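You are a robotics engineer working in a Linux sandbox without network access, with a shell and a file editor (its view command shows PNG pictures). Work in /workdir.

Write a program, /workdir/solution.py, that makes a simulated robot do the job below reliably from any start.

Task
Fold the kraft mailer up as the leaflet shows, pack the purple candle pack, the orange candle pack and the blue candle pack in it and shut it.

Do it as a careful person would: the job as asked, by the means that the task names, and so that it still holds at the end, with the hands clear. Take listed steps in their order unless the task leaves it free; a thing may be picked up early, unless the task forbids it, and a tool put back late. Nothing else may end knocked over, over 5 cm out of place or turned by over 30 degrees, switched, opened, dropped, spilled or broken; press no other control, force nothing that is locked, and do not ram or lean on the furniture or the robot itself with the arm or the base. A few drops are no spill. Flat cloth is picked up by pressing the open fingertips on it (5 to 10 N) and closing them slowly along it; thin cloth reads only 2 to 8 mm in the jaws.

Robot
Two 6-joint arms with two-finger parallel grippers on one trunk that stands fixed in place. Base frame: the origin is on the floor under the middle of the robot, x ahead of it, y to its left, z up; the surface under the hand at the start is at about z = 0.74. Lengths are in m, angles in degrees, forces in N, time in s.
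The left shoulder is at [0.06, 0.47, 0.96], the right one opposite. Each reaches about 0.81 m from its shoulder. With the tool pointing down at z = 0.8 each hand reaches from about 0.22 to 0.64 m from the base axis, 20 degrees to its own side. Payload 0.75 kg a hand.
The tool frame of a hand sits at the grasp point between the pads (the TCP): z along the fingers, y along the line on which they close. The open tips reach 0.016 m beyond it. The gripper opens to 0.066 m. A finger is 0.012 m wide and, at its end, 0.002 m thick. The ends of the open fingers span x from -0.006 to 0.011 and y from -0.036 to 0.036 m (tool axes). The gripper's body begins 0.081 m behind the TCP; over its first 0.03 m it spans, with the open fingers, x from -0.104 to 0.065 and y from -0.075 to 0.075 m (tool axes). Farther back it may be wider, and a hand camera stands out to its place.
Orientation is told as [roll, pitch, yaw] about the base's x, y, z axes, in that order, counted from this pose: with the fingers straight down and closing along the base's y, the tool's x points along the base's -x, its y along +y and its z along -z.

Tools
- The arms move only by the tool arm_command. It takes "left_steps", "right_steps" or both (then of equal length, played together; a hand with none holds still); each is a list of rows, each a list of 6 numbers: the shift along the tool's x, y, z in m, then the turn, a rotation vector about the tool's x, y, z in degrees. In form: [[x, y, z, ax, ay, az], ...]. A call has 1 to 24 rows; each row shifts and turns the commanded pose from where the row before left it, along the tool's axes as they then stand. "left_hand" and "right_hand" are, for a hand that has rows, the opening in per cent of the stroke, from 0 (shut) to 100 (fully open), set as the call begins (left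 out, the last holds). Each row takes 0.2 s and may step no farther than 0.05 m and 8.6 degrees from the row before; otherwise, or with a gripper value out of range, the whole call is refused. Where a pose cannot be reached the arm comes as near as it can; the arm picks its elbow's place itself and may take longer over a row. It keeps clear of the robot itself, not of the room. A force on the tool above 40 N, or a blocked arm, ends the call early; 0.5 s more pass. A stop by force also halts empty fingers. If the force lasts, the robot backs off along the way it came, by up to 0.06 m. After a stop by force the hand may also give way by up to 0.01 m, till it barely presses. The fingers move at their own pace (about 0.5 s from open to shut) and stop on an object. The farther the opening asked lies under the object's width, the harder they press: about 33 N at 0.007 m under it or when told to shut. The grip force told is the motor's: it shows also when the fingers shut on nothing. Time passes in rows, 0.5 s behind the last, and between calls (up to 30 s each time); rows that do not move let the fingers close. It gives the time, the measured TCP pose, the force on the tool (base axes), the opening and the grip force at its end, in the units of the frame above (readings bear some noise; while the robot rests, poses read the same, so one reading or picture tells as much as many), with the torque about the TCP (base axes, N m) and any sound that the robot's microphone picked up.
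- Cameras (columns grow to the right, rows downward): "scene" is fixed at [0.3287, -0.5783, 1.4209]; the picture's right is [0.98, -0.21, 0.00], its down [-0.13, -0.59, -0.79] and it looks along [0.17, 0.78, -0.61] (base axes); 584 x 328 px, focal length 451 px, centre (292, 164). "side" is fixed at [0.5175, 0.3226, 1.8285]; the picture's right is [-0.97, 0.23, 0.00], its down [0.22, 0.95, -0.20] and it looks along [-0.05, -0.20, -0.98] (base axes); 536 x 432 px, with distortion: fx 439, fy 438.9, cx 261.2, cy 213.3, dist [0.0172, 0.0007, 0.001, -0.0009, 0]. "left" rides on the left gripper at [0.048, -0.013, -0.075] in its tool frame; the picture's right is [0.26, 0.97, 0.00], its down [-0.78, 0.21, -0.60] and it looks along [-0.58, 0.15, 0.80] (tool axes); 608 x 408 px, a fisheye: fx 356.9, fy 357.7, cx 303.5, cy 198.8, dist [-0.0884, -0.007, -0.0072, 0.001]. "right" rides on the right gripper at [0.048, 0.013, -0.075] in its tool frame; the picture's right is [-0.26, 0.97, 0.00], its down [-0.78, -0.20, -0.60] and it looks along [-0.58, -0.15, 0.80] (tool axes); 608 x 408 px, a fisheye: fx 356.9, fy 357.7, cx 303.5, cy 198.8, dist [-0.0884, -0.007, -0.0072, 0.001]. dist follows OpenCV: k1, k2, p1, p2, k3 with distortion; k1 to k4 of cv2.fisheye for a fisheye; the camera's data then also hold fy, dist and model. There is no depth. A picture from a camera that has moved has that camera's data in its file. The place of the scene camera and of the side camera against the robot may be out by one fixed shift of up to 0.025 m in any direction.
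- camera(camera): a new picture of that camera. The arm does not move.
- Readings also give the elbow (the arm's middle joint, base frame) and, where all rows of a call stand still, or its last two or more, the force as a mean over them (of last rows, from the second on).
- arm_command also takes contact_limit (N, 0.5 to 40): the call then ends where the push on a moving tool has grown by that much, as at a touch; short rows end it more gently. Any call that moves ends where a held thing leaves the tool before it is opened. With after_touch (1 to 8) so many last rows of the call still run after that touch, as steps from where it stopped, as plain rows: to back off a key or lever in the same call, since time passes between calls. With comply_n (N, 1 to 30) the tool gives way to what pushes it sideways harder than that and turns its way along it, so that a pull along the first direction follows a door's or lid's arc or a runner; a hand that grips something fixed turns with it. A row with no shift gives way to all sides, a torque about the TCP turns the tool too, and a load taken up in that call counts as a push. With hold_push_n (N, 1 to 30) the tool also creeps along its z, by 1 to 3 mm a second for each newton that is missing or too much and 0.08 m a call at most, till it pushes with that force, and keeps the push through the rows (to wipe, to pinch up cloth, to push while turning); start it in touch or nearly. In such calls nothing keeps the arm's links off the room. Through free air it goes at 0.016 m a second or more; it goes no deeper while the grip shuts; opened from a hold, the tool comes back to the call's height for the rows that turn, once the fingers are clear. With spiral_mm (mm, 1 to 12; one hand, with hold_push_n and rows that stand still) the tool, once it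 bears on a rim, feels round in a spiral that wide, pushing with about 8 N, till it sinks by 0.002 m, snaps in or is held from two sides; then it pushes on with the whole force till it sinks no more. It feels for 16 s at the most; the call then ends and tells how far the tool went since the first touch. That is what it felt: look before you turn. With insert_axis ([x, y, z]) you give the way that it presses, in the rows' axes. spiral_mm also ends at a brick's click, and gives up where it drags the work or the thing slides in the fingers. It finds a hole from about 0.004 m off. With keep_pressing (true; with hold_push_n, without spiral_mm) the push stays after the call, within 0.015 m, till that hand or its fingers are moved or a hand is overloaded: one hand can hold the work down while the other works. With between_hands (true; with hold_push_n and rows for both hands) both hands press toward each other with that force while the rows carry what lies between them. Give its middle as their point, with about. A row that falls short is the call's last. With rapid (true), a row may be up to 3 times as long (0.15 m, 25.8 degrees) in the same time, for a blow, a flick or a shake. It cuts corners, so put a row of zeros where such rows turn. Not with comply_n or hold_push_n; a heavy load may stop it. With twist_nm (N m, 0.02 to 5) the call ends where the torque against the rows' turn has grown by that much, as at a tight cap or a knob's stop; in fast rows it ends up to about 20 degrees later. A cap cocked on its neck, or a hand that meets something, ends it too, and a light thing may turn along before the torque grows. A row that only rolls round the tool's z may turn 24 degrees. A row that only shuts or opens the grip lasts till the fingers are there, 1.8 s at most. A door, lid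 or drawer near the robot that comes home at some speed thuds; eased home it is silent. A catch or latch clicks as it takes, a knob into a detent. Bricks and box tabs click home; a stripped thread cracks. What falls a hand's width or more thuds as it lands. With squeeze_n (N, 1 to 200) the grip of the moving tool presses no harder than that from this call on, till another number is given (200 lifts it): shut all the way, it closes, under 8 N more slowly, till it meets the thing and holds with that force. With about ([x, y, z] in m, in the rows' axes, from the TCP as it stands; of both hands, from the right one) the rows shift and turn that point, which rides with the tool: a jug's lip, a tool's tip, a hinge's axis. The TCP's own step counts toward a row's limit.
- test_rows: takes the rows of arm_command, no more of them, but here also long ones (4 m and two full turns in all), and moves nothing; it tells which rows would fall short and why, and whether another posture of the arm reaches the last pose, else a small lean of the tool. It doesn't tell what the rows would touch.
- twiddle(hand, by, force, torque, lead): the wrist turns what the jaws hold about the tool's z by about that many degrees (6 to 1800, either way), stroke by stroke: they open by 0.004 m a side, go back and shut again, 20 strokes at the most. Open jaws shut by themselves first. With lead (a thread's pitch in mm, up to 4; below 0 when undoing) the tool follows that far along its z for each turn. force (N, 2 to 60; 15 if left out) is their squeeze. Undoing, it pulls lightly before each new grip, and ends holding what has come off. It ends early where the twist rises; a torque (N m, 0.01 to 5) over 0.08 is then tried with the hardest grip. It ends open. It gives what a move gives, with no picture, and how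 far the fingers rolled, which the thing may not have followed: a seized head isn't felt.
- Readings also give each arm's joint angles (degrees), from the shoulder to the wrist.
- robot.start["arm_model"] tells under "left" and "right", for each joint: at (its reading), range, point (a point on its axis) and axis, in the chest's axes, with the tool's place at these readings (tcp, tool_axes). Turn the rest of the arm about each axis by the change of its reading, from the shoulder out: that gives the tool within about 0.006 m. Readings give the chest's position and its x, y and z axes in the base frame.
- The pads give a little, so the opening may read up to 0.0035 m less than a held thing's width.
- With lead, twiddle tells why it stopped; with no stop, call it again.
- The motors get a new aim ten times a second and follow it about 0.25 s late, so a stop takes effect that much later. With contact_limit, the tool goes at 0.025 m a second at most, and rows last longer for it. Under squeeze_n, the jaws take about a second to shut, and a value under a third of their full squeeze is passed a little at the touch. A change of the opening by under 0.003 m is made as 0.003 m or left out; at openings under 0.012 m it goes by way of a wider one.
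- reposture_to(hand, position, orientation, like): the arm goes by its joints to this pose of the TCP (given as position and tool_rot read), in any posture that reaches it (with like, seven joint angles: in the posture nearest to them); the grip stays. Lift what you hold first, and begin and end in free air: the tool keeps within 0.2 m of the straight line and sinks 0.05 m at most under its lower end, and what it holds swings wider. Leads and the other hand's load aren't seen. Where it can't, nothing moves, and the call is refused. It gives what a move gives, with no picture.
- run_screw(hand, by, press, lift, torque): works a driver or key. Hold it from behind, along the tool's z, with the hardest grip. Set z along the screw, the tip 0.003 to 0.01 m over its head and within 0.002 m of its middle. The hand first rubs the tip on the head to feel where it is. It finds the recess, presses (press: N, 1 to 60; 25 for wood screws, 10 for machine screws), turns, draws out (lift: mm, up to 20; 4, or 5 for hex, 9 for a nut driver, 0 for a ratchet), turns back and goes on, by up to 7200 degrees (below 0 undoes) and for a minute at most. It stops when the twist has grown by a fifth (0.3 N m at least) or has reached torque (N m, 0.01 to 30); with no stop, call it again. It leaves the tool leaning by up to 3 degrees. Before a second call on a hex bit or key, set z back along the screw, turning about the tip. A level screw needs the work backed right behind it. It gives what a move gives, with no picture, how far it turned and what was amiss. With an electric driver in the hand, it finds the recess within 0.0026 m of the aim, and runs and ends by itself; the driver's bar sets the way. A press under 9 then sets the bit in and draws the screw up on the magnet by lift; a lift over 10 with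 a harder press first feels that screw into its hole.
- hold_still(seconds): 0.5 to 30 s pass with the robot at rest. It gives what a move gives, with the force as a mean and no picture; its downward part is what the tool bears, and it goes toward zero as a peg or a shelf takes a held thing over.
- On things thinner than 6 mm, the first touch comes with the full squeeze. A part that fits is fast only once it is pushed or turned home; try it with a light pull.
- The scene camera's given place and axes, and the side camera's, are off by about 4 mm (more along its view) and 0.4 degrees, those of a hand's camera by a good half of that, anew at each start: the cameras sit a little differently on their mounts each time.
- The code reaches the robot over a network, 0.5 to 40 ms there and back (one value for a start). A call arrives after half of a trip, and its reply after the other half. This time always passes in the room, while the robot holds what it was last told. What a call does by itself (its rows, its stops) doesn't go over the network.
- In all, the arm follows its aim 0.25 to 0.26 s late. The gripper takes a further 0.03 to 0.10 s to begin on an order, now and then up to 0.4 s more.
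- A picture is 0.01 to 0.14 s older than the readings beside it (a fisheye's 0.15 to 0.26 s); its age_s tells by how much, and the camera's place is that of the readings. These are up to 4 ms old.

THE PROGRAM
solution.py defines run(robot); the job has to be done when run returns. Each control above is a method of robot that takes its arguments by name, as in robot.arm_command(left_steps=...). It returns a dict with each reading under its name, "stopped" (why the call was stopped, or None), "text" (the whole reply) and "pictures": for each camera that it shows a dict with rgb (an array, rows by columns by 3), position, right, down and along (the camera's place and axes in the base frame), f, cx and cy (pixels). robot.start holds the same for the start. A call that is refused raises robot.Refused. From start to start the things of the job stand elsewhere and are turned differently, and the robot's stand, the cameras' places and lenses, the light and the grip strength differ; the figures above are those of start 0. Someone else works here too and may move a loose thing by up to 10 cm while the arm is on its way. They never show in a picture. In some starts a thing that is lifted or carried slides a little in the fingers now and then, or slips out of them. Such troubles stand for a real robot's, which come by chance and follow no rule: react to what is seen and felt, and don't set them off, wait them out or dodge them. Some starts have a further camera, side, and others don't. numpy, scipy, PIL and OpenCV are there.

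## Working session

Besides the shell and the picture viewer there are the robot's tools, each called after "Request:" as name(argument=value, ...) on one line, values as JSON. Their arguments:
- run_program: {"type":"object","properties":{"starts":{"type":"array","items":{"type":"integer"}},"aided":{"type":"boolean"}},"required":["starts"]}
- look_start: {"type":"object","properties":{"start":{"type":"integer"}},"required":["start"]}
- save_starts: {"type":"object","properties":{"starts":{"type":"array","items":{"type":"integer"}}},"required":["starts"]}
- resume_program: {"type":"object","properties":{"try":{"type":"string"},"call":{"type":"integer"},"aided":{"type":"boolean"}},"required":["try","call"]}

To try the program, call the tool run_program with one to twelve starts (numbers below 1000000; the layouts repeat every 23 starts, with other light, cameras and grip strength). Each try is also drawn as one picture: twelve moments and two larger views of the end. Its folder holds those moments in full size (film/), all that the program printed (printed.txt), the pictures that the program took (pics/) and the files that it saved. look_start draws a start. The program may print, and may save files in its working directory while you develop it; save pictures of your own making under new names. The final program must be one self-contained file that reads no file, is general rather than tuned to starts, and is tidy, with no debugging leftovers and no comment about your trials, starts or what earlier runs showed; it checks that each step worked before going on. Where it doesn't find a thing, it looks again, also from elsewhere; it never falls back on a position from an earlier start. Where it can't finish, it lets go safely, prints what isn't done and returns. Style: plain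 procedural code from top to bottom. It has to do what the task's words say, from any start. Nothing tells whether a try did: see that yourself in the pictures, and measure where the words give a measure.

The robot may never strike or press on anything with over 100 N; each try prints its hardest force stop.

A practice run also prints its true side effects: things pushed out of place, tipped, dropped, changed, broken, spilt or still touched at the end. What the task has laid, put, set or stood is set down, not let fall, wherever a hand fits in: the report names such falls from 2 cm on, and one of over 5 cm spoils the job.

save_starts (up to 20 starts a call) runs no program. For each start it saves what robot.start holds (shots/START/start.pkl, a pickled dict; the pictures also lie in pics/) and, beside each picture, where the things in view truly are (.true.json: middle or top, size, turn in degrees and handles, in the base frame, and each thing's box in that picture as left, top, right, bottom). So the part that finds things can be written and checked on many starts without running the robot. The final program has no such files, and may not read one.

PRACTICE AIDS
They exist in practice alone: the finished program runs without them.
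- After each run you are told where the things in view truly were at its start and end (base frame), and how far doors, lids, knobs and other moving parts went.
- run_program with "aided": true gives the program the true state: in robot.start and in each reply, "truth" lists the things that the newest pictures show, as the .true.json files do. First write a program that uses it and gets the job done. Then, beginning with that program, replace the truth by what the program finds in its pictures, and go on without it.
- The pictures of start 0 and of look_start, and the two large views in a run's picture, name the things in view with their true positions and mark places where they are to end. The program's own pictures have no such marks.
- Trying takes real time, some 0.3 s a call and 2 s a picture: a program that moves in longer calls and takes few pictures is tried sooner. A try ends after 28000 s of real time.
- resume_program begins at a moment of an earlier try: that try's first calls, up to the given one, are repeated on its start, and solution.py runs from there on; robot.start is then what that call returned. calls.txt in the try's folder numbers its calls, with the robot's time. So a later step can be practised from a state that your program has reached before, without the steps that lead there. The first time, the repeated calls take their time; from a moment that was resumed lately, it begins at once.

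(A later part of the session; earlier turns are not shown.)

Request:
run_program(starts=[129,112,113,114,115,116,117,118,119,120,121,122])

```text
start 129: the program ran to its end; ended at 1750 s after 1244 calls; force stops 0; side effects: none; picture: runs/096_start129/film.png
truly, at the start (base frame, m): kraft mailer middle [0.46, 0.298, 0.741], turned -55.0 degrees; candle pack middle [0.396, -0.132, 0.787], turned -30.0 degrees; kraft mailer inside top [0.463, 0.301, 0.743], turned -55.0 degrees; candle pack middle [0.429, -0.077, 0.787], turned -30.0 degrees; candle pack middle [0.461, -0.022, 0.787], turned -30.0 degrees; kraft mailer front wall middle [0.389, 0.249, 0.741], turned to 0.0 degrees (shut 90.0, open 0.0); kraft mailer left front ear middle [0.32, 0.352, 0.741], turned to -0.0 degrees (shut 90.0, open 0.0); order rack middle [0.429, -0.077, 0.756], turned -30.0 degrees; kraft mailer right front ear middle [0.46, 0.148, 0.741], turned to -0.0 degrees (shut 90.0, open 0.0); kraft mailer left outer wall middle [0.383, 0.41, 0.741], turned to -0.0 degrees (shut 90.0, open 0.0); kraft mailer back wall middle [0.531, 0.347, 0.741], turned to -0.0 degrees (shut 90.0, open 0.0); kraft mailer right outer wall middle [0.537, 0.186, 0.741], turned to -0.0 degrees (shut 90.0, open 0.0); kraft mailer left wall top middle [0.362, 0.44, 0.741], turned to 0.0 degrees (shut 90.0, open 0.0); kraft mailer left back ear middle [0.46, 0.448, 0.741], turned to 0.0 degrees (shut 90.0, open 0.0); kraft mailer right wall top middle [0.558, 0.157, 0.741], turned to 0.0 degrees (shut 90.0, open 0.0); kraft mailer left inner wall middle [0.342, 0.469, 0.741], turned to 0.0 degrees (shut 90.0, open 0.0)
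truly, at the end (base frame, m): kraft mailer middle [0.404, 0.167, 0.741], turned -92.0 degrees; kraft mailer left wall top middle [0.408, 0.267, 0.806], turned to 91.4 degrees (shut 90.0, open 0.0); kraft mailer left lid wing middle [0.409, 0.257, 0.78], turned to 94.7 degrees (shut 90.0, open 0.0); kraft mailer right wall top middle [0.399, 0.067, 0.807], turned to 90.3 degrees (shut 90.0, open 0.0); kraft mailer left outer wall middle [0.408, 0.27, 0.774], turned to 89.6 degrees (shut 90.0, open 0.0); kraft mailer left inner wall middle [0.408, 0.263, 0.774], turned to 87.9 degrees (shut 90.0, open 0.0); kraft mailer lid middle [0.404, 0.167, 0.804], turned to 91.5 degrees (shut 90.0, open 0.0); kraft mailer right outer wall middle [0.399, 0.063, 0.774], turned to 89.6 degrees (shut 90.0, open 0.0); kraft mailer right lid wing middle [0.401, 0.076, 0.78], turned to 93.9 degrees (shut 90.0, open 0.0); kraft mailer right inner wall middle [0.399, 0.071, 0.775], turned to 89.1 degrees (shut 90.0, open 0.0); order rack middle [0.432, -0.076, 0.756], turned -32.0 degrees; kraft mailer front wall middle [0.349, 0.169, 0.774], turned to 89.4 degrees (shut 90.0, open 0.0); kraft mailer tuck flap middle [0.352, 0.169, 0.773], turned to 88.1 degrees (shut 90.0, open 0.0); kraft mailer back wall middle [0.457, 0.165, 0.774], turned to 91.0 degrees (shut 90.0, open 0.0); red t-shirt middle [0.72, -0.207, 0.767], its own corners (two of the hem, then the upper outer ends) [[0.694, -0.284, 0.745], [0.617, -0.13, 0.745], [0.745, -0.143, 0.745], [0.733, -0.228, 0.745]], the middle of its top edge [0.747, -0.14, 0.746], 19% lying open; plastic tray middle [0.7, -0.22, 0.758], turned -90.0 degrees
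truly, parts that move: kraft mailer front wall turns from 90 (shut) to 0 (open) degrees: 0 at the start, 0 to 145.6 on the way, 89.4 at the end; kraft mailer left front ear turns from 90 (shut) to 0 (open) degrees: -0 at the start, -22.4 to 172 on the way, 89.5 at the end; kraft mailer right front ear turns from 90 (shut) to 0 (open) degrees: -0 at the start, -21 to 172 on the way, 89.5 at the end; kraft mailer left outer wall turns from 90 (shut) to 0 (open) degrees: -0 at the start, -0 to 90.6 on the way, 89.6 at the end; kraft mailer back wall turns from 90 (shut) to 0 (open) degrees: -0 at the start, -0 to 145.5 on the way, 91 at the end; kraft mailer right outer wall turns from 90 (shut) to 0 (open) degrees: -0 at the start, -0.3 to 90.6 on the way, 89.6 at the end; kraft mailer left wall top turns from 90 (shut) to 0 (open) degrees: 0 at the start, 0 to 98.7 on the way, 91.4 at the end; kraft mailer left back ear turns from 90 (shut) to 0 (open) degrees: 0 at the start, -36.3 to 159.5 on the way, 89.5 at the end
Trouble with taking a candle pack to the mailer: a pack has slipped out of the fingers.
The mailer is folded, packed and shut.

start 112: the program ran to its end; ended at 1054 s after 691 calls; force stops 0; side effects: none; picture: runs/096_start112/film.png
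truly, at the start (base frame, m): kraft mailer middle [0.415, 0.248, 0.741], turned -70.0 degrees; candle pack middle [0.309, -0.093, 0.787], turned -97.0 degrees; kraft mailer inside top [0.419, 0.249, 0.743], turned -70.0 degrees; candle pack middle [0.373, -0.101, 0.787], turned -97.0 degrees; candle pack middle [0.436, -0.108, 0.787], turned -97.0 degrees; order rack middle [0.373, -0.101, 0.756], turned -97.0 degrees; kraft mailer front wall middle [0.334, 0.219, 0.741], turned to 0.0 degrees (shut 90.0, open 0.0); kraft mailer right front ear middle [0.377, 0.103, 0.741], turned to -0.0 degrees (shut 90.0, open 0.0); kraft mailer right outer wall middle [0.461, 0.12, 0.741], turned to -0.0 degrees (shut 90.0, open 0.0); kraft mailer left front ear middle [0.293, 0.335, 0.741], turned to -0.0 degrees (shut 90.0, open 0.0); kraft mailer right wall top middle [0.474, 0.086, 0.741], turned to 0.0 degrees (shut 90.0, open 0.0); kraft mailer right inner wall middle [0.486, 0.053, 0.741], turned to 0.0 degrees (shut 90.0, open 0.0); kraft mailer left outer wall middle [0.368, 0.376, 0.741], turned to -0.0 degrees (shut 90.0, open 0.0); kraft mailer back wall middle [0.496, 0.278, 0.741], turned to -0.0 degrees (shut 90.0, open 0.0); kraft mailer right back ear middle [0.537, 0.161, 0.741], turned to 0.0 degrees (shut 90.0, open 0.0); kraft mailer left wall top middle [0.356, 0.41, 0.741], turned to 0.0 degrees (shut 90.0, open 0.0)
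truly, at the end (base frame, m): kraft mailer middle [0.382, 0.159, 0.741], turned 84.0 degrees; candle pack middle [0.309, -0.093, 0.787], turned -97.0 degrees; kraft mailer inside top [0.378, 0.16, 0.743], turned 84.0 degrees; candle pack middle [0.373, -0.101, 0.787], turned -97.0 degrees; candle pack middle [0.436, -0.108, 0.787], turned -97.0 degrees; kraft mailer right lid wing middle [0.338, 0.281, 0.859], turned to -2.6 degrees (shut 90.0, open 0.0); kraft mailer left lid wing middle [0.312, 0.05, 0.859], turned to -4.1 degrees (shut 90.0, open 0.0); kraft mailer tuck flap middle [0.326, 0.166, 0.94], turned to 0.1 degrees (shut 90.0, open 0.0); kraft mailer lid middle [0.327, 0.165, 0.859], turned to 0.7 degrees (shut 90.0, open 0.0); kraft mailer right back ear middle [0.361, 0.257, 0.773], turned to 103.5 degrees (shut 90.0, open 0.0); kraft mailer left wall top middle [0.371, 0.06, 0.806], turned to 91.2 degrees (shut 90.0, open 0.0); kraft mailer right front ear middle [0.455, 0.275, 0.773], turned to -12.7 degrees (shut 90.0, open 0.0); kraft mailer right outer wall middle [0.397, 0.295, 0.742], turned to 0.0 degrees (shut 90.0, open 0.0); kraft mailer right wall top middle [0.401, 0.33, 0.742], turned to 0.8 degrees (shut 90.0, open 0.0); kraft mailer left outer wall middle [0.371, 0.056, 0.774], turned to 89.6 degrees (shut 90.0, open 0.0); kraft mailer right inner wall middle [0.405, 0.365, 0.742], turned to 0.1 degrees (shut 90.0, open 0.0)
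truly, parts that move: kraft mailer front wall turns from 90 (shut) to 0 (open) degrees: 0 at the start, 0 to 148.2 on the way, 89.9 at the end; kraft mailer right front ear turns from 90 (shut) to 0 (open) degrees: -0 at the start, -27.8 to 0.4 on the way, -12.7 at the end; kraft mailer right outer wall turns from 90 (shut) to 0 (open) degrees: -0 at the start, -3.1 to 2.8 on the way, 0 at the end; kraft mailer left front ear turns from 90 (shut) to 0 (open) degrees: -0 at the start, -28.1 to 172 on the way, 89.5 at the end; kraft mailer right wall top turns from 90 (shut) to 0 (open) degrees: 0 at the start, 0 to 2.3 on the way, 0.8 at the end; kraft mailer right inner wall turns from 90 (shut) to 0 (open) degrees: 0 at the start, 0 to 0.1 on the way, 0.1 at the end; kraft mailer left outer wall turns from 90 (shut) to 0 (open) degrees: -0 at the start, -0 to 90.6 on the way, 89.6 at the end; kraft mailer back wall turns from 90 (shut) to 0 (open) degrees: -0 at the start, -0 to 148.2 on the way, 88.8 at the end
Stopped, because folding in a back ear did not work. Not done: folding the ears and sides in, folding the right wing, packing the candle packs, folding the left wing and the tuck flap, shutting the lid.

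start 113: the program ran to its end; ended at 1679 s after 1168 calls; force stops 0; side effects: none; picture: runs/096_start113/film.png
truly, at the start (base frame, m): kraft mailer middle [0.338, 0.256, 0.741], turned -67.0 degrees; candle pack middle [0.283, -0.106, 0.787], turned -94.0 degrees; kraft mailer inside top [0.341, 0.258, 0.743], turned -67.0 degrees; candle pack middle [0.347, -0.111, 0.787], turned -94.0 degrees; candle pack middle [0.411, -0.115, 0.787], turned -94.0 degrees; kraft mailer front wall middle [0.259, 0.222, 0.741], turned to 0.0 degrees (shut 90.0, open 0.0); kraft mailer back wall middle [0.417, 0.29, 0.741], turned to -0.0 degrees (shut 90.0, open 0.0); kraft mailer left outer wall middle [0.284, 0.381, 0.741], turned to -0.0 degrees (shut 90.0, open 0.0); kraft mailer right outer wall middle [0.392, 0.131, 0.741], turned to -0.0 degrees (shut 90.0, open 0.0); kraft mailer left front ear middle [0.211, 0.336, 0.741], turned to -0.0 degrees (shut 90.0, open 0.0); kraft mailer right front ear middle [0.309, 0.109, 0.741], turned to -0.0 degrees (shut 90.0, open 0.0); kraft mailer left back ear middle [0.367, 0.404, 0.741], turned to 0.0 degrees (shut 90.0, open 0.0); kraft mailer right back ear middle [0.465, 0.176, 0.741], turned to 0.0 degrees (shut 90.0, open 0.0); order rack middle [0.347, -0.111, 0.756], turned -94.0 degrees; kraft mailer left wall top middle [0.27, 0.414, 0.741], turned to 0.0 degrees (shut 90.0, open 0.0); kraft mailer right wall top middle [0.406, 0.098, 0.741], turned to 0.0 degrees (shut 90.0, open 0.0)
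truly, at the end (base frame, m): kraft mailer left wall top middle [0.412, 0.25, 0.806], turned to 90.5 degrees (shut 90.0, open 0.0); kraft mailer right wall top middle [0.397, 0.05, 0.806], turned to 92.8 degrees (shut 90.0, open 0.0); kraft mailer left lid wing middle [0.413, 0.24, 0.78], turned to 95.0 degrees (shut 90.0, open 0.0); kraft mailer left outer wall middle [0.412, 0.254, 0.774], turned to 89.6 degrees (shut 90.0, open 0.0); kraft mailer left inner wall middle [0.412, 0.247, 0.774], turned to 88.9 degrees (shut 90.0, open 0.0); kraft mailer right outer wall middle [0.397, 0.047, 0.774], turned to 89.6 degrees (shut 90.0, open 0.0); kraft mailer right lid wing middle [0.399, 0.061, 0.78], turned to 94.9 degrees (shut 90.0, open 0.0); kraft mailer lid middle [0.405, 0.15, 0.804], turned to 91.5 degrees (shut 90.0, open 0.0); kraft mailer right inner wall middle [0.397, 0.054, 0.774], turned to 86.5 degrees (shut 90.0, open 0.0); order rack middle [0.346, -0.111, 0.756], turned -94.0 degrees; kraft mailer front wall middle [0.35, 0.155, 0.774], turned to 89.4 degrees (shut 90.0, open 0.0); kraft mailer tuck flap middle [0.353, 0.154, 0.773], turned to 88.1 degrees (shut 90.0, open 0.0); kraft mailer back wall middle [0.458, 0.146, 0.774], turned to 91.0 degrees (shut 90.0, open 0.0); red t-shirt middle [0.67, -0.257, 0.767], its own corners (two of the hem, then the upper outer ends) [[0.644, -0.334, 0.745], [0.567, -0.18, 0.745], [0.695, -0.193, 0.745], [0.683, -0.278, 0.745]], the middle of its top edge [0.697, -0.19, 0.746], 19% lying open; plastic tray middle [0.65, -0.27, 0.758], turned -90.0 degrees
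truly, parts that move: kraft mailer front wall turns from 90 (shut) to 0 (open) degrees: 0 at the start, -0.2 to 147.3 on the way, 89.4 at the end; kraft mailer back wall turns from 90 (shut) to 0 (open) degrees: -0 at the start, -0 to 151.5 on the way, 91 at the end; kraft mailer left outer wall turns from 90 (shut) to 0 (open) degrees: -0 at the start, -0 to 90.6 on the way, 89.6 at the end; kraft mailer right outer wall turns from 90 (shut) to 0 (open) degrees: -0 at the start, -2.3 to 90.7 on the way, 89.6 at the end; kraft mailer left front ear turns from 90 (shut) to 0 (open) degrees: -0 at the start, -27.4 to 172 on the way, 89.5 at the end; kraft mailer right front ear turns from 90 (shut) to 0 (open) degrees: -0 at the start, -25.8 to 172 on the way, 89.5 at the end; kraft mailer left back ear turns from 90 (shut) to 0 (open) degrees: 0 at the start, -41.3 to 164.2 on the way, 89.5 at the end; kraft mailer right back ear turns from 90 (shut) to 0 (open) degrees: 0 at the start, -41.3 to 172 on the way, 89.5 at the end
The mailer is folded, packed and shut.

start 114: the program ran to its end; ended at 1702 s after 1165 calls; force stops 0; side effects: none; picture: runs/096_start114/film.png
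truly, at the start (base frame, m): kraft mailer middle [0.385, 0.007, 0.741], turned -55.0 degrees; candle pack middle [0.293, -0.28, 0.787], turned -102.0 degrees; kraft mailer inside top [0.389, 0.009, 0.743], turned -55.0 degrees; candle pack middle [0.355, -0.292, 0.787], turned -102.0 degrees; candle pack middle [0.418, -0.305, 0.787], turned -102.0 degrees; order rack middle [0.355, -0.292, 0.756], turned -102.0 degrees; kraft mailer front wall middle [0.314, -0.043, 0.741], turned to 0.0 degrees (shut 90.0, open 0.0); kraft mailer left front ear middle [0.245, 0.06, 0.741], turned to -0.0 degrees (shut 90.0, open 0.0); kraft mailer left outer wall middle [0.308, 0.118, 0.741], turned to -0.0 degrees (shut 90.0, open 0.0); kraft mailer right front ear middle [0.386, -0.144, 0.741], turned to -0.0 degrees (shut 90.0, open 0.0); kraft mailer left wall top middle [0.287, 0.148, 0.741], turned to 0.0 degrees (shut 90.0, open 0.0); kraft mailer right inner wall middle [0.503, -0.164, 0.741], turned to 0.0 degrees (shut 90.0, open 0.0); kraft mailer left inner wall middle [0.267, 0.177, 0.741], turned to 0.0 degrees (shut 90.0, open 0.0); kraft mailer back wall middle [0.456, 0.056, 0.741], turned to -0.0 degrees (shut 90.0, open 0.0); kraft mailer left back ear middle [0.384, 0.157, 0.741], turned to 0.0 degrees (shut 90.0, open 0.0); kraft mailer right wall top middle [0.483, -0.135, 0.741], turned to 0.0 degrees (shut 90.0, open 0.0)
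truly, at the end (base frame, m): kraft mailer left wall top middle [0.403, 0.252, 0.807], turned to 87.0 degrees (shut 90.0, open 0.0); kraft mailer right wall top middle [0.389, 0.052, 0.806], turned to 91.0 degrees (shut 90.0, open 0.0); kraft mailer left lid wing middle [0.404, 0.242, 0.78], turned to 94.9 degrees (shut 90.0, open 0.0); kraft mailer left outer wall middle [0.403, 0.255, 0.774], turned to 89.6 degrees (shut 90.0, open 0.0); kraft mailer left inner wall middle [0.403, 0.248, 0.775], turned to 92.3 degrees (shut 90.0, open 0.0); kraft mailer lid middle [0.396, 0.152, 0.804], turned to 91.4 degrees (shut 90.0, open 0.0); kraft mailer right outer wall middle [0.389, 0.049, 0.774], turned to 89.6 degrees (shut 90.0, open 0.0); kraft mailer right lid wing middle [0.391, 0.062, 0.78], turned to 95.2 degrees (shut 90.0, open 0.0); kraft mailer right inner wall middle [0.389, 0.056, 0.774], turned to 88.4 degrees (shut 90.0, open 0.0); kraft mailer front wall middle [0.342, 0.156, 0.774], turned to 89.3 degrees (shut 90.0, open 0.0); kraft mailer tuck flap middle [0.345, 0.156, 0.773], turned to 88.2 degrees (shut 90.0, open 0.0); kraft mailer back wall middle [0.449, 0.148, 0.774], turned to 91.1 degrees (shut 90.0, open 0.0); order rack middle [0.354, -0.292, 0.756], turned -101.0 degrees
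truly, parts that move: kraft mailer front wall turns from 90 (shut) to 0 (open) degrees: 0 at the start, 0 to 147.1 on the way, 89.3 at the end; kraft mailer left front ear turns from 90 (shut) to 0 (open) degrees: -0 at the start, -26.9 to 172 on the way, 89.5 at the end; kraft mailer left outer wall turns from 90 (shut) to 0 (open) degrees: -0 at the start, -0 to 90.6 on the way, 89.6 at the end; kraft mailer right front ear turns from 90 (shut) to 0 (open) degrees: -0 at the start, -25.2 to 172 on the way, 89.5 at the end; kraft mailer left wall top turns from 90 (shut) to 0 (open) degrees: 0 at the start, 0 to 98.7 on the way, 87 at the end; kraft mailer right inner wall turns from 90 (shut) to 0 (open) degrees: 0 at the start, 0 to 114.8 on the way, 88.4 at the end; kraft mailer left inner wall turns from 90 (shut) to 0 (open) degrees: 0 at the start, 0 to 110.7 on the way, 92.3 at the end; kraft mailer back wall turns from 90 (shut) to 0 (open) degrees: -0 at the start, -0 to 152.1 on the way, 91.1 at the end
The mailer is folded, packed and shut.

start 115: the program ran to its end; ended at 1858 s after 1241 calls; force stops 0; side effects: none; picture: runs/096_start115/film.png
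truly, at the start (base frame, m): kraft mailer middle [0.428, 0.267, 0.741], turned -56.0 degrees; candle pack middle [0.304, -0.091, 0.787], turned -89.0 degrees; kraft mailer inside top [0.431, 0.269, 0.743], turned -56.0 degrees; candle pack middle [0.368, -0.09, 0.787], turned -89.0 degrees; candle pack middle [0.432, -0.089, 0.787], turned -89.0 degrees; kraft mailer front wall middle [0.356, 0.218, 0.741], turned to 0.0 degrees (shut 90.0, open 0.0); kraft mailer back wall middle [0.5, 0.315, 0.741], turned to -0.0 degrees (shut 90.0, open 0.0); order rack middle [0.368, -0.09, 0.756], turned -89.0 degrees; kraft mailer right front ear middle [0.427, 0.117, 0.741], turned to -0.0 degrees (shut 90.0, open 0.0); kraft mailer right outer wall middle [0.504, 0.154, 0.741], turned to -0.0 degrees (shut 90.0, open 0.0); kraft mailer left front ear middle [0.288, 0.322, 0.741], turned to -0.0 degrees (shut 90.0, open 0.0); kraft mailer left outer wall middle [0.352, 0.379, 0.741], turned to -0.0 degrees (shut 90.0, open 0.0); kraft mailer right back ear middle [0.568, 0.212, 0.741], turned to 0.0 degrees (shut 90.0, open 0.0); kraft mailer right wall top middle [0.524, 0.124, 0.741], turned to 0.0 degrees (shut 90.0, open 0.0); kraft mailer left back ear middle [0.429, 0.417, 0.741], turned to 0.0 degrees (shut 90.0, open 0.0); kraft mailer left wall top middle [0.332, 0.409, 0.741], turned to 0.0 degrees (shut 90.0, open 0.0)
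truly, at the end (base frame, m): kraft mailer middle [0.403, 0.155, 0.741], turned -92.0 degrees; kraft mailer left wall top middle [0.406, 0.256, 0.807], turned to 86.6 degrees (shut 90.0, open 0.0); kraft mailer left lid wing middle [0.407, 0.245, 0.78], turned to 94.6 degrees (shut 90.0, open 0.0); kraft mailer right wall top middle [0.4, 0.055, 0.806], turned to 90.7 degrees (shut 90.0, open 0.0); kraft mailer left outer wall middle [0.406, 0.259, 0.774], turned to 89.6 degrees (shut 90.0, open 0.0); kraft mailer left inner wall middle [0.406, 0.252, 0.775], turned to 92.8 degrees (shut 90.0, open 0.0); kraft mailer lid middle [0.403, 0.155, 0.804], turned to 91.5 degrees (shut 90.0, open 0.0); kraft mailer right outer wall middle [0.4, 0.052, 0.774], turned to 89.6 degrees (shut 90.0, open 0.0); kraft mailer right lid wing middle [0.402, 0.065, 0.78], turned to 94.5 degrees (shut 90.0, open 0.0); kraft mailer right inner wall middle [0.4, 0.059, 0.774], turned to 88.7 degrees (shut 90.0, open 0.0); order rack middle [0.367, -0.09, 0.756], turned -89.0 degrees; kraft mailer front wall middle [0.349, 0.157, 0.774], turned to 89.4 degrees (shut 90.0, open 0.0); kraft mailer tuck flap middle [0.352, 0.157, 0.773], turned to 88.1 degrees (shut 90.0, open 0.0); kraft mailer back wall middle [0.456, 0.154, 0.774], turned to 91.0 degrees (shut 90.0, open 0.0); red t-shirt middle [0.67, -0.257, 0.767], its own corners (two of the hem, then the upper outer ends) [[0.644, -0.334, 0.745], [0.567, -0.18, 0.745], [0.695, -0.193, 0.745], [0.683, -0.278, 0.745]], the middle of its top edge [0.697, -0.19, 0.746], 19% lying open; plastic tray middle [0.65, -0.27, 0.758], turned -90.0 degrees
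truly, parts that move: kraft mailer front wall turns from 90 (shut) to 0 (open) degrees: 0 at the start, 0 to 148.5 on the way, 89.4 at the end; kraft mailer back wall turns from 90 (shut) to 0 (open) degrees: -0 at the start, -0 to 144.5 on the way, 91 at the end; kraft mailer right front ear turns from 90 (shut) to 0 (open) degrees: -0 at the start, -27.8 to 172 on the way, 89.5 at the end; kraft mailer right outer wall turns from 90 (shut) to 0 (open) degrees: -0 at the start, -0 to 90.6 on the way, 89.6 at the end; kraft mailer left front ear turns from 90 (shut) to 0 (open) degrees: -0 at the start, -29.2 to 172 on the way, 89.5 at the end; kraft mailer left outer wall turns from 90 (shut) to 0 (open) degrees: -0 at the start, -0 to 90.7 on the way, 89.6 at the end; kraft mailer right back ear turns from 90 (shut) to 0 (open) degrees: 0 at the start, -27.8 to 172 on the way, 89.5 at the end; kraft mailer right wall top turns from 90 (shut) to 0 (open) degrees: 0 at the start, 0 to 98.3 on the way, 90.7 at the end
The mailer is folded, packed and shut.

start 116: the program ran to its end; ended at 1673 s after 1181 calls; force stops 0; side effects: none; picture: runs/096_start116/film.png
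truly, at the start (base frame, m): kraft mailer middle [0.422, 0.155, 0.741], turned -55.0 degrees; candle pack middle [0.39, -0.156, 0.787], turned 174.0 degrees; kraft mailer inside top [0.425, 0.157, 0.743], turned -55.0 degrees; candle pack middle [0.383, -0.22, 0.787], turned 174.0 degrees; candle pack middle [0.377, -0.284, 0.787], turned 174.0 degrees; kraft mailer front wall middle [0.351, 0.105, 0.741], turned to 0.0 degrees (shut 90.0, open 0.0); kraft mailer left front ear middle [0.281, 0.207, 0.741], turned to -0.0 degrees (shut 90.0, open 0.0); kraft mailer left outer wall middle [0.344, 0.266, 0.741], turned to -0.0 degrees (shut 90.0, open 0.0); order rack middle [0.383, -0.22, 0.756], turned 174.0 degrees; kraft mailer left wall top middle [0.323, 0.295, 0.741], turned to 0.0 degrees (shut 90.0, open 0.0); kraft mailer right front ear middle [0.423, 0.004, 0.741], turned to -0.0 degrees (shut 90.0, open 0.0); kraft mailer back wall middle [0.493, 0.204, 0.741], turned to -0.0 degrees (shut 90.0, open 0.0); kraft mailer left inner wall middle [0.303, 0.324, 0.741], turned to 0.0 degrees (shut 90.0, open 0.0); kraft mailer left back ear middle [0.42, 0.305, 0.741], turned to 0.0 degrees (shut 90.0, open 0.0); kraft mailer right outer wall middle [0.5, 0.043, 0.741], turned to -0.0 degrees (shut 90.0, open 0.0); kraft mailer right wall top middle [0.52, 0.014, 0.741], turned to 0.0 degrees (shut 90.0, open 0.0)
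truly, at the end (base frame, m): kraft mailer middle [0.403, 0.155, 0.741], turned -89.0 degrees; kraft mailer left wall top middle [0.402, 0.255, 0.807], turned to 87.1 degrees (shut 90.0, open 0.0); kraft mailer right wall top middle [0.405, 0.055, 0.806], turned to 91.9 degrees (shut 90.0, open 0.0); kraft mailer left lid wing middle [0.404, 0.245, 0.78], turned to 94.3 degrees (shut 90.0, open 0.0); kraft mailer left outer wall middle [0.402, 0.258, 0.774], turned to 89.6 degrees (shut 90.0, open 0.0); kraft mailer left inner wall middle [0.402, 0.251, 0.775], turned to 92.2 degrees (shut 90.0, open 0.0); kraft mailer lid middle [0.404, 0.155, 0.804], turned to 91.5 degrees (shut 90.0, open 0.0); kraft mailer right outer wall middle [0.405, 0.051, 0.774], turned to 89.6 degrees (shut 90.0, open 0.0); kraft mailer right lid wing middle [0.406, 0.065, 0.78], turned to 94.3 degrees (shut 90.0, open 0.0); kraft mailer right inner wall middle [0.405, 0.059, 0.774], turned to 87.4 degrees (shut 90.0, open 0.0); kraft mailer front wall middle [0.349, 0.154, 0.774], turned to 89.4 degrees (shut 90.0, open 0.0); kraft mailer tuck flap middle [0.352, 0.154, 0.773], turned to 88.1 degrees (shut 90.0, open 0.0); kraft mailer back wall middle [0.457, 0.156, 0.774], turned to 91.0 degrees (shut 90.0, open 0.0); order rack middle [0.382, -0.223, 0.756], turned 175.0 degrees
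truly, parts that move: kraft mailer front wall turns from 90 (shut) to 0 (open) degrees: 0 at the start, 0 to 148 on the way, 89.4 at the end; kraft mailer left front ear turns from 90 (shut) to 0 (open) degrees: -0 at the start, -27.8 to 172 on the way, 89.5 at the end; kraft mailer left outer wall turns from 90 (shut) to 0 (open) degrees: -0 at the start, -0 to 90.6 on the way, 89.6 at the end; kraft mailer left wall top turns from 90 (shut) to 0 (open) degrees: 0 at the start, 0 to 98.7 on the way, 87.1 at the end; kraft mailer right front ear turns from 90 (shut) to 0 (open) degrees: -0 at the start, -27.8 to 172 on the way, 89.5 at the end; kraft mailer back wall turns from 90 (shut) to 0 (open) degrees: -0 at the start, -0 to 150.7 on the way, 91 at the end; kraft mailer left inner wall turns from 90 (shut) to 0 (open) degrees: 0 at the start, 0 to 111.2 on the way, 92.2 at the end; kraft mailer left back ear turns from 90 (shut) to 0 (open) degrees: 0 at the start, -37.9 to 162.2 on the way, 89.5 at the end
The mailer is folded, packed and shut.

start 117: the program ran to its end; ended at 1633 s after 1120 calls; force stops 0; side effects: none; picture: runs/096_start117/film.png
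truly, at the start (base frame, m): kraft mailer middle [0.355, 0.121, 0.741], turned -125.0 degrees; candle pack middle [0.317, -0.311, 0.787], turned -90.0 degrees; kraft mailer inside top [0.358, 0.119, 0.743], turned -125.0 degrees; candle pack middle [0.381, -0.311, 0.787], turned -90.0 degrees; candle pack middle [0.445, -0.311, 0.787], turned -90.0 degrees; kraft mailer right outer wall middle [0.278, 0.009, 0.741], turned to -0.0 degrees (shut 90.0, open 0.0); order rack middle [0.381, -0.311, 0.756], turned -90.0 degrees; kraft mailer right wall top middle [0.257, -0.02, 0.741], turned to -0.0 degrees (shut 90.0, open 0.0); kraft mailer right front ear middle [0.214, 0.067, 0.741], turned to -0.0 degrees (shut 90.0, open 0.0); kraft mailer right back ear middle [0.355, -0.029, 0.741], turned to 0.0 degrees (shut 90.0, open 0.0); kraft mailer right inner wall middle [0.237, -0.05, 0.741], turned to 0.0 degrees (shut 90.0, open 0.0); kraft mailer front wall middle [0.284, 0.17, 0.741], turned to 0.0 degrees (shut 90.0, open 0.0); kraft mailer back wall middle [0.426, 0.072, 0.741], turned to -0.0 degrees (shut 90.0, open 0.0); kraft mailer right lid wing middle [0.43, -0.072, 0.741], turned to 0.0 degrees (shut 90.0, open 0.0); kraft mailer lid middle [0.496, 0.024, 0.741], turned to -0.0 degrees (shut 90.0, open 0.0); kraft mailer left outer wall middle [0.432, 0.233, 0.741], turned to -0.0 degrees (shut 90.0, open 0.0)
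truly, at the end (base frame, m): kraft mailer left wall top middle [0.406, 0.254, 0.806], turned to 90.4 degrees (shut 90.0, open 0.0); kraft mailer right wall top middle [0.395, 0.054, 0.806], turned to 92.8 degrees (shut 90.0, open 0.0); kraft mailer left lid wing middle [0.407, 0.244, 0.78], turned to 95.3 degrees (shut 90.0, open 0.0); kraft mailer left outer wall middle [0.406, 0.258, 0.774], turned to 89.6 degrees (shut 90.0, open 0.0); kraft mailer left inner wall middle [0.406, 0.25, 0.774], turned to 88.9 degrees (shut 90.0, open 0.0); kraft mailer lid middle [0.401, 0.154, 0.804], turned to 91.3 degrees (shut 90.0, open 0.0); kraft mailer right outer wall middle [0.395, 0.051, 0.774], turned to 89.6 degrees (shut 90.0, open 0.0); kraft mailer right lid wing middle [0.397, 0.064, 0.78], turned to 94.3 degrees (shut 90.0, open 0.0); kraft mailer right inner wall middle [0.395, 0.058, 0.774], turned to 86.5 degrees (shut 90.0, open 0.0); kraft mailer front wall middle [0.346, 0.157, 0.774], turned to 89.2 degrees (shut 90.0, open 0.0); kraft mailer tuck flap middle [0.349, 0.157, 0.773], turned to 88.3 degrees (shut 90.0, open 0.0); kraft mailer back wall middle [0.454, 0.151, 0.774], turned to 91.2 degrees (shut 90.0, open 0.0); order rack middle [0.381, -0.311, 0.756], turned -90.0 degrees
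truly, parts that move: kraft mailer right outer wall turns from 90 (shut) to 0 (open) degrees: -0 at the start, -3.1 to 90.6 on the way, 89.6 at the end; kraft mailer right wall top turns from 90 (shut) to 0 (open) degrees: -0 at the start, -0.3 to 99 on the way, 92.8 at the end; kraft mailer right front ear turns from 90 (shut) to 0 (open) degrees: -0 at the start, -24.2 to 172 on the way, 89.5 at the end; kraft mailer right back ear turns from 90 (shut) to 0 (open) degrees: 0 at the start, -36.9 to 172 on the way, 89.5 at the end; kraft mailer right inner wall turns from 90 (shut) to 0 (open) degrees: 0 at the start, 0 to 113.1 on the way, 86.5 at the end; kraft mailer front wall turns from 90 (shut) to 0 (open) degrees: 0 at the start, -0.1 to 146.8 on the way, 89.2 at the end; kraft mailer back wall turns from 90 (shut) to 0 (open) degrees: -0 at the start, -0 to 150.5 on the way, 91.2 at the end; kraft mailer right lid wing turns from 90 (shut) to 0 (open) degrees: 0 at the start, 0 to 164.6 on the way, 94.3 at the end
Trouble with creasing the back wall: the arm was stopped: stopped in row 8 (left hand): the arm was blocked; the commanded pose is now the measured one.
The mailer is folded, packed and shut.

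start 118: the program ran to its end; ended at 1704 s after 1177 calls; force stops 0; side effects: none; picture: runs/096_start118/film.png
truly, at the start (base frame, m): kraft mailer middle [0.362, 0.038, 0.741], turned -51.0 degrees; candle pack middle [0.321, -0.263, 0.787], turned -179.0 degrees; kraft mailer inside top [0.365, 0.041, 0.743], turned -51.0 degrees; candle pack middle [0.322, -0.327, 0.787], turned -179.0 degrees; candle pack middle [0.324, -0.391, 0.787], turned -179.0 degrees; order rack middle [0.322, -0.327, 0.756], turned -179.0 degrees; kraft mailer front wall middle [0.295, -0.016, 0.741], turned to 0.0 degrees (shut 90.0, open 0.0); kraft mailer left front ear middle [0.218, 0.08, 0.741], turned to -0.0 degrees (shut 90.0, open 0.0); kraft mailer right front ear middle [0.374, -0.112, 0.741], turned to -0.0 degrees (shut 90.0, open 0.0); kraft mailer left outer wall middle [0.277, 0.144, 0.741], turned to -0.0 degrees (shut 90.0, open 0.0); kraft mailer right outer wall middle [0.448, -0.067, 0.741], turned to -0.0 degrees (shut 90.0, open 0.0); kraft mailer back wall middle [0.43, 0.093, 0.741], turned to -0.0 degrees (shut 90.0, open 0.0); kraft mailer left wall top middle [0.254, 0.171, 0.741], turned to -0.0 degrees (shut 90.0, open 0.0); kraft mailer right wall top middle [0.471, -0.095, 0.741], turned to 0.0 degrees (shut 90.0, open 0.0); kraft mailer left back ear middle [0.35, 0.188, 0.741], turned to 0.0 degrees (shut 90.0, open 0.0); kraft mailer left inner wall middle [0.232, 0.199, 0.741], turned to 0.0 degrees (shut 90.0, open 0.0)
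truly, at the end (base frame, m): kraft mailer middle [0.411, 0.146, 0.741], turned -93.0 degrees; kraft mailer left wall top middle [0.417, 0.246, 0.807], turned to 87.4 degrees (shut 90.0, open 0.0); kraft mailer right wall top middle [0.406, 0.046, 0.807], turned to 86.9 degrees (shut 90.0, open 0.0); kraft mailer left lid wing middle [0.418, 0.235, 0.78], turned to 96.1 degrees (shut 90.0, open 0.0); kraft mailer left outer wall middle [0.417, 0.25, 0.774], turned to 89.6 degrees (shut 90.0, open 0.0); kraft mailer left inner wall middle [0.417, 0.242, 0.775], turned to 91.9 degrees (shut 90.0, open 0.0); kraft mailer lid middle [0.412, 0.146, 0.804], turned to 91.4 degrees (shut 90.0, open 0.0); kraft mailer right outer wall middle [0.406, 0.043, 0.774], turned to 89.6 degrees (shut 90.0, open 0.0); kraft mailer right lid wing middle [0.408, 0.058, 0.78], turned to 98.8 degrees (shut 90.0, open 0.0); kraft mailer right inner wall middle [0.406, 0.05, 0.775], turned to 92.5 degrees (shut 90.0, open 0.0); kraft mailer front wall middle [0.357, 0.149, 0.774], turned to 89.2 degrees (shut 90.0, open 0.0); kraft mailer tuck flap middle [0.36, 0.149, 0.773], turned to 88.2 degrees (shut 90.0, open 0.0); kraft mailer back wall middle [0.465, 0.143, 0.774], turned to 91.2 degrees (shut 90.0, open 0.0); order rack middle [0.322, -0.328, 0.756], turned -179.0 degrees
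truly, parts that move: kraft mailer front wall turns from 90 (shut) to 0 (open) degrees: 0 at the start, -0.1 to 147.6 on the way, 89.2 at the end; kraft mailer left front ear turns from 90 (shut) to 0 (open) degrees: -0 at the start, -27.8 to 172 on the way, 89.5 at the end; kraft mailer right front ear turns from 90 (shut) to 0 (open) degrees: -0 at the start, -26.7 to 172 on the way, 89.5 at the end; kraft mailer left outer wall turns from 90 (shut) to 0 (open) degrees: -0 at the start, -0 to 90.5 on the way, 89.6 at the end; kraft mailer right outer wall turns from 90 (shut) to 0 (open) degrees: -0 at the start, -2.7 to 90.7 on the way, 89.6 at the end; kraft mailer back wall turns from 90 (shut) to 0 (open) degrees: -0 at the start, -0 to 150.5 on the way, 91.2 at the end; kraft mailer left wall top turns from 90 (shut) to 0 (open) degrees: -0 at the start, -0 to 98.8 on the way, 87.4 at the end; kraft mailer right wall top turns from 90 (shut) to 0 (open) degrees: 0 at the start, -0.1 to 98.8 on the way, 86.9 at the end
The mailer is folded, packed and shut.

start 119: the program ran to its end; ended at 1668 s after 1164 calls; force stops 0; side effects: none; picture: runs/096_start119/film.png
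truly, at the start (base frame, m): kraft mailer middle [0.423, 0.273, 0.741], turned -76.0 degrees; candle pack middle [0.297, -0.113, 0.787], turned -81.0 degrees; kraft mailer inside top [0.427, 0.274, 0.743], turned -76.0 degrees; candle pack middle [0.36, -0.103, 0.787], turned -81.0 degrees; candle pack middle [0.423, -0.092, 0.787], turned -81.0 degrees; order rack middle [0.36, -0.103, 0.756], turned -81.0 degrees; kraft mailer back wall middle [0.507, 0.294, 0.741], turned to -0.0 degrees (shut 90.0, open 0.0); kraft mailer front wall middle [0.339, 0.252, 0.741], turned to 0.0 degrees (shut 90.0, open 0.0); kraft mailer left outer wall middle [0.39, 0.405, 0.741], turned to -0.0 degrees (shut 90.0, open 0.0); kraft mailer left back ear middle [0.475, 0.414, 0.741], turned to 0.0 degrees (shut 90.0, open 0.0); kraft mailer left front ear middle [0.31, 0.372, 0.741], turned to -0.0 degrees (shut 90.0, open 0.0); kraft mailer right outer wall middle [0.456, 0.141, 0.741], turned to -0.0 degrees (shut 90.0, open 0.0); kraft mailer right back ear middle [0.536, 0.174, 0.741], turned to 0.0 degrees (shut 90.0, open 0.0); kraft mailer left wall top middle [0.381, 0.44, 0.741], turned to 0.0 degrees (shut 90.0, open 0.0); kraft mailer lid middle [0.589, 0.315, 0.741], turned to -0.0 degrees (shut 90.0, open 0.0); kraft mailer right front ear middle [0.371, 0.132, 0.741], turned to -0.0 degrees (shut 90.0, open 0.0)
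truly, at the end (base frame, m): kraft mailer left wall top middle [0.406, 0.255, 0.807], turned to 86.7 degrees (shut 90.0, open 0.0); kraft mailer left lid wing middle [0.407, 0.244, 0.78], turned to 94.9 degrees (shut 90.0, open 0.0); kraft mailer right wall top middle [0.399, 0.054, 0.806], turned to 92.4 degrees (shut 90.0, open 0.0); kraft mailer left outer wall middle [0.406, 0.258, 0.774], turned to 89.6 degrees (shut 90.0, open 0.0); kraft mailer left inner wall middle [0.405, 0.251, 0.775], turned to 92.6 degrees (shut 90.0, open 0.0); kraft mailer lid middle [0.403, 0.154, 0.804], turned to 91.5 degrees (shut 90.0, open 0.0); kraft mailer right outer wall middle [0.399, 0.051, 0.774], turned to 89.6 degrees (shut 90.0, open 0.0); kraft mailer right lid wing middle [0.401, 0.064, 0.78], turned to 94.7 degrees (shut 90.0, open 0.0); kraft mailer right inner wall middle [0.399, 0.058, 0.774], turned to 87.0 degrees (shut 90.0, open 0.0); order rack middle [0.36, -0.103, 0.756], turned -81.0 degrees; kraft mailer front wall middle [0.348, 0.156, 0.774], turned to 89.4 degrees (shut 90.0, open 0.0); kraft mailer tuck flap middle [0.351, 0.156, 0.773], turned to 88.1 degrees (shut 90.0, open 0.0); kraft mailer back wall middle [0.456, 0.153, 0.774], turned to 91.0 degrees (shut 90.0, open 0.0); red t-shirt middle [0.67, -0.257, 0.767], its own corners (two of the hem, then the upper outer ends) [[0.644, -0.334, 0.745], [0.567, -0.18, 0.745], [0.695, -0.193, 0.745], [0.683, -0.278, 0.745]], the middle of its top edge [0.697, -0.19, 0.746], 19% lying open; plastic tray middle [0.65, -0.27, 0.758], turned -90.0 degrees
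truly, parts that move: kraft mailer back wall turns from 90 (shut) to 0 (open) degrees: -0 at the start, -0.1 to 153 on the way, 91 at the end; kraft mailer front wall turns from 90 (shut) to 0 (open) degrees: 0 at the start, 0 to 147.2 on the way, 89.4 at the end; kraft mailer left outer wall turns from 90 (shut) to 0 (open) degrees: -0 at the start, -0 to 90.6 on the way, 89.6 at the end; kraft mailer left back ear turns from 90 (shut) to 0 (open) degrees: 0 at the start, -46.6 to 162.5 on the way, 89.5 at the end; kraft mailer left front ear turns from 90 (shut) to 0 (open) degrees: -0 at the start, -27.2 to 172 on the way, 89.5 at the end; kraft mailer right outer wall turns from 90 (shut) to 0 (open) degrees: -0 at the start, -2.3 to 90.6 on the way, 89.6 at the end; kraft mailer right back ear turns from 90 (shut) to 0 (open) degrees: 0 at the start, -46.6 to 172 on the way, 89.5 at the end; kraft mailer left wall top turns from 90 (shut) to 0 (open) degrees: 0 at the start, 0 to 98.3 on the way, 86.7 at the end
The mailer is folded, packed and shut.

start 120: the program ran to its end; ended at 1747 s after 1198 calls; force stops 0; side effects: none; picture: runs/096_start120/film.png
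truly, at the start (base frame, m): kraft mailer middle [0.409, 0.261, 0.741], turned -60.0 degrees; candle pack middle [0.294, -0.068, 0.787], turned -105.0 degrees; kraft mailer inside top [0.413, 0.263, 0.743], turned -60.0 degrees; candle pack middle [0.356, -0.085, 0.787], turned -105.0 degrees; candle pack middle [0.418, -0.102, 0.787], turned -105.0 degrees; order rack middle [0.356, -0.085, 0.756], turned -105.0 degrees; kraft mailer right front ear middle [0.398, 0.111, 0.741], turned to -0.0 degrees (shut 90.0, open 0.0); kraft mailer back wall middle [0.484, 0.305, 0.741], turned to -0.0 degrees (shut 90.0, open 0.0); kraft mailer left back ear middle [0.42, 0.411, 0.741], turned to 0.0 degrees (shut 90.0, open 0.0); kraft mailer left outer wall middle [0.341, 0.378, 0.741], turned to -0.0 degrees (shut 90.0, open 0.0); kraft mailer right inner wall middle [0.514, 0.082, 0.741], turned to 0.0 degrees (shut 90.0, open 0.0); kraft mailer lid middle [0.557, 0.347, 0.741], turned to -0.0 degrees (shut 90.0, open 0.0); kraft mailer right wall top middle [0.496, 0.112, 0.741], turned to 0.0 degrees (shut 90.0, open 0.0); kraft mailer left wall top middle [0.323, 0.409, 0.741], turned to 0.0 degrees (shut 90.0, open 0.0); kraft mailer left lid wing middle [0.499, 0.447, 0.741], turned to 0.0 degrees (shut 90.0, open 0.0); kraft mailer front wall middle [0.335, 0.217, 0.741], turned to 0.0 degrees (shut 90.0, open 0.0)
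truly, at the end (base frame, m): kraft mailer middle [0.395, 0.162, 0.741], turned -89.0 degrees; kraft mailer left wall top middle [0.393, 0.262, 0.807], turned to 90.0 degrees (shut 90.0, open 0.0); kraft mailer right wall top middle [0.397, 0.062, 0.806], turned to 92.7 degrees (shut 90.0, open 0.0); kraft mailer left lid wing middle [0.395, 0.252, 0.78], turned to 95.5 degrees (shut 90.0, open 0.0); kraft mailer left outer wall middle [0.393, 0.266, 0.774], turned to 89.6 degrees (shut 90.0, open 0.0); kraft mailer left inner wall middle [0.394, 0.258, 0.775], turned to 89.4 degrees (shut 90.0, open 0.0); kraft mailer lid middle [0.396, 0.162, 0.804], turned to 91.5 degrees (shut 90.0, open 0.0); kraft mailer right outer wall middle [0.397, 0.059, 0.774], turned to 89.6 degrees (shut 90.0, open 0.0); kraft mailer right lid wing middle [0.398, 0.072, 0.78], turned to 95.4 degrees (shut 90.0, open 0.0); kraft mailer right inner wall middle [0.397, 0.066, 0.774], turned to 86.6 degrees (shut 90.0, open 0.0); order rack middle [0.356, -0.085, 0.756], turned -105.0 degrees; kraft mailer front wall middle [0.341, 0.161, 0.774], turned to 89.4 degrees (shut 90.0, open 0.0); kraft mailer tuck flap middle [0.344, 0.161, 0.773], turned to 88.1 degrees (shut 90.0, open 0.0); kraft mailer back wall middle [0.449, 0.163, 0.774], turned to 91.0 degrees (shut 90.0, open 0.0); red t-shirt middle [0.67, -0.257, 0.767], its own corners (two of the hem, then the upper outer ends) [[0.644, -0.334, 0.745], [0.567, -0.179, 0.745], [0.696, -0.192, 0.745], [0.683, -0.278, 0.745]], the middle of its top edge [0.697, -0.19, 0.746], 19% lying open; plastic tray middle [0.65, -0.27, 0.758], turned -90.0 degrees
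truly, parts that move: kraft mailer right front ear turns from 90 (shut) to 0 (open) degrees: -0 at the start, -25.1 to 172 on the way, 89.5 at the end; kraft mailer back wall turns from 90 (shut) to 0 (open) degrees: -0 at the start, -0 to 148.4 on the way, 91 at the end; kraft mailer left back ear turns from 90 (shut) to 0 (open) degrees: 0 at the start, -28.2 to 162.1 on the way, 89.5 at the end; kraft mailer left outer wall turns from 90 (shut) to 0 (open) degrees: -0 at the start, -0 to 90.7 on the way, 89.6 at the end; kraft mailer right inner wall turns from 90 (shut) to 0 (open) degrees: 0 at the start, 0 to 113 on the way, 86.6 at the end; kraft mailer lid turns from 90 (shut) to 0 (open) degrees: -0 at the start, -2 to 91.5 on the way, 91.5 at the end; kraft mailer right wall top turns from 90 (shut) to 0 (open) degrees: 0 at the start, 0 to 99 on the way, 92.7 at the end; kraft mailer left wall top turns from 90 (shut) to 0 (open) degrees: 0 at the start, 0 to 98 on the way, 90 at the end
The mailer is folded, packed and shut.

start 121: the program ran to its end; ended at 1598 s after 1061 calls; force stops 0; side effects: none; picture: runs/096_start121/film.png
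truly, at the start (base frame, m): kraft mailer middle [0.365, 0.181, 0.741], turned -99.0 degrees; candle pack middle [0.308, -0.13, 0.787], turned -85.0 degrees; kraft mailer inside top [0.369, 0.18, 0.743], turned -99.0 degrees; candle pack middle [0.372, -0.124, 0.787], turned -85.0 degrees; candle pack middle [0.436, -0.118, 0.787], turned -85.0 degrees; kraft mailer left back ear middle [0.468, 0.29, 0.741], turned to 0.0 degrees (shut 90.0, open 0.0); kraft mailer back wall middle [0.451, 0.167, 0.741], turned to -0.0 degrees (shut 90.0, open 0.0); kraft mailer left outer wall middle [0.386, 0.315, 0.741], turned to -0.0 degrees (shut 90.0, open 0.0); kraft mailer left lid wing middle [0.552, 0.269, 0.741], turned to 0.0 degrees (shut 90.0, open 0.0); kraft mailer left wall top middle [0.392, 0.351, 0.741], turned to 0.0 degrees (shut 90.0, open 0.0); kraft mailer lid middle [0.534, 0.154, 0.741], turned to -0.0 degrees (shut 90.0, open 0.0); kraft mailer left inner wall middle [0.397, 0.386, 0.741], turned to 0.0 degrees (shut 90.0, open 0.0); kraft mailer left front ear middle [0.3, 0.317, 0.741], turned to -0.0 degrees (shut 90.0, open 0.0); kraft mailer front wall middle [0.28, 0.195, 0.741], turned to 0.0 degrees (shut 90.0, open 0.0); kraft mailer tuck flap middle [0.615, 0.141, 0.741], turned to -0.0 degrees (shut 90.0, open 0.0); kraft mailer right back ear middle [0.43, 0.045, 0.741], turned to 0.0 degrees (shut 90.0, open 0.0)
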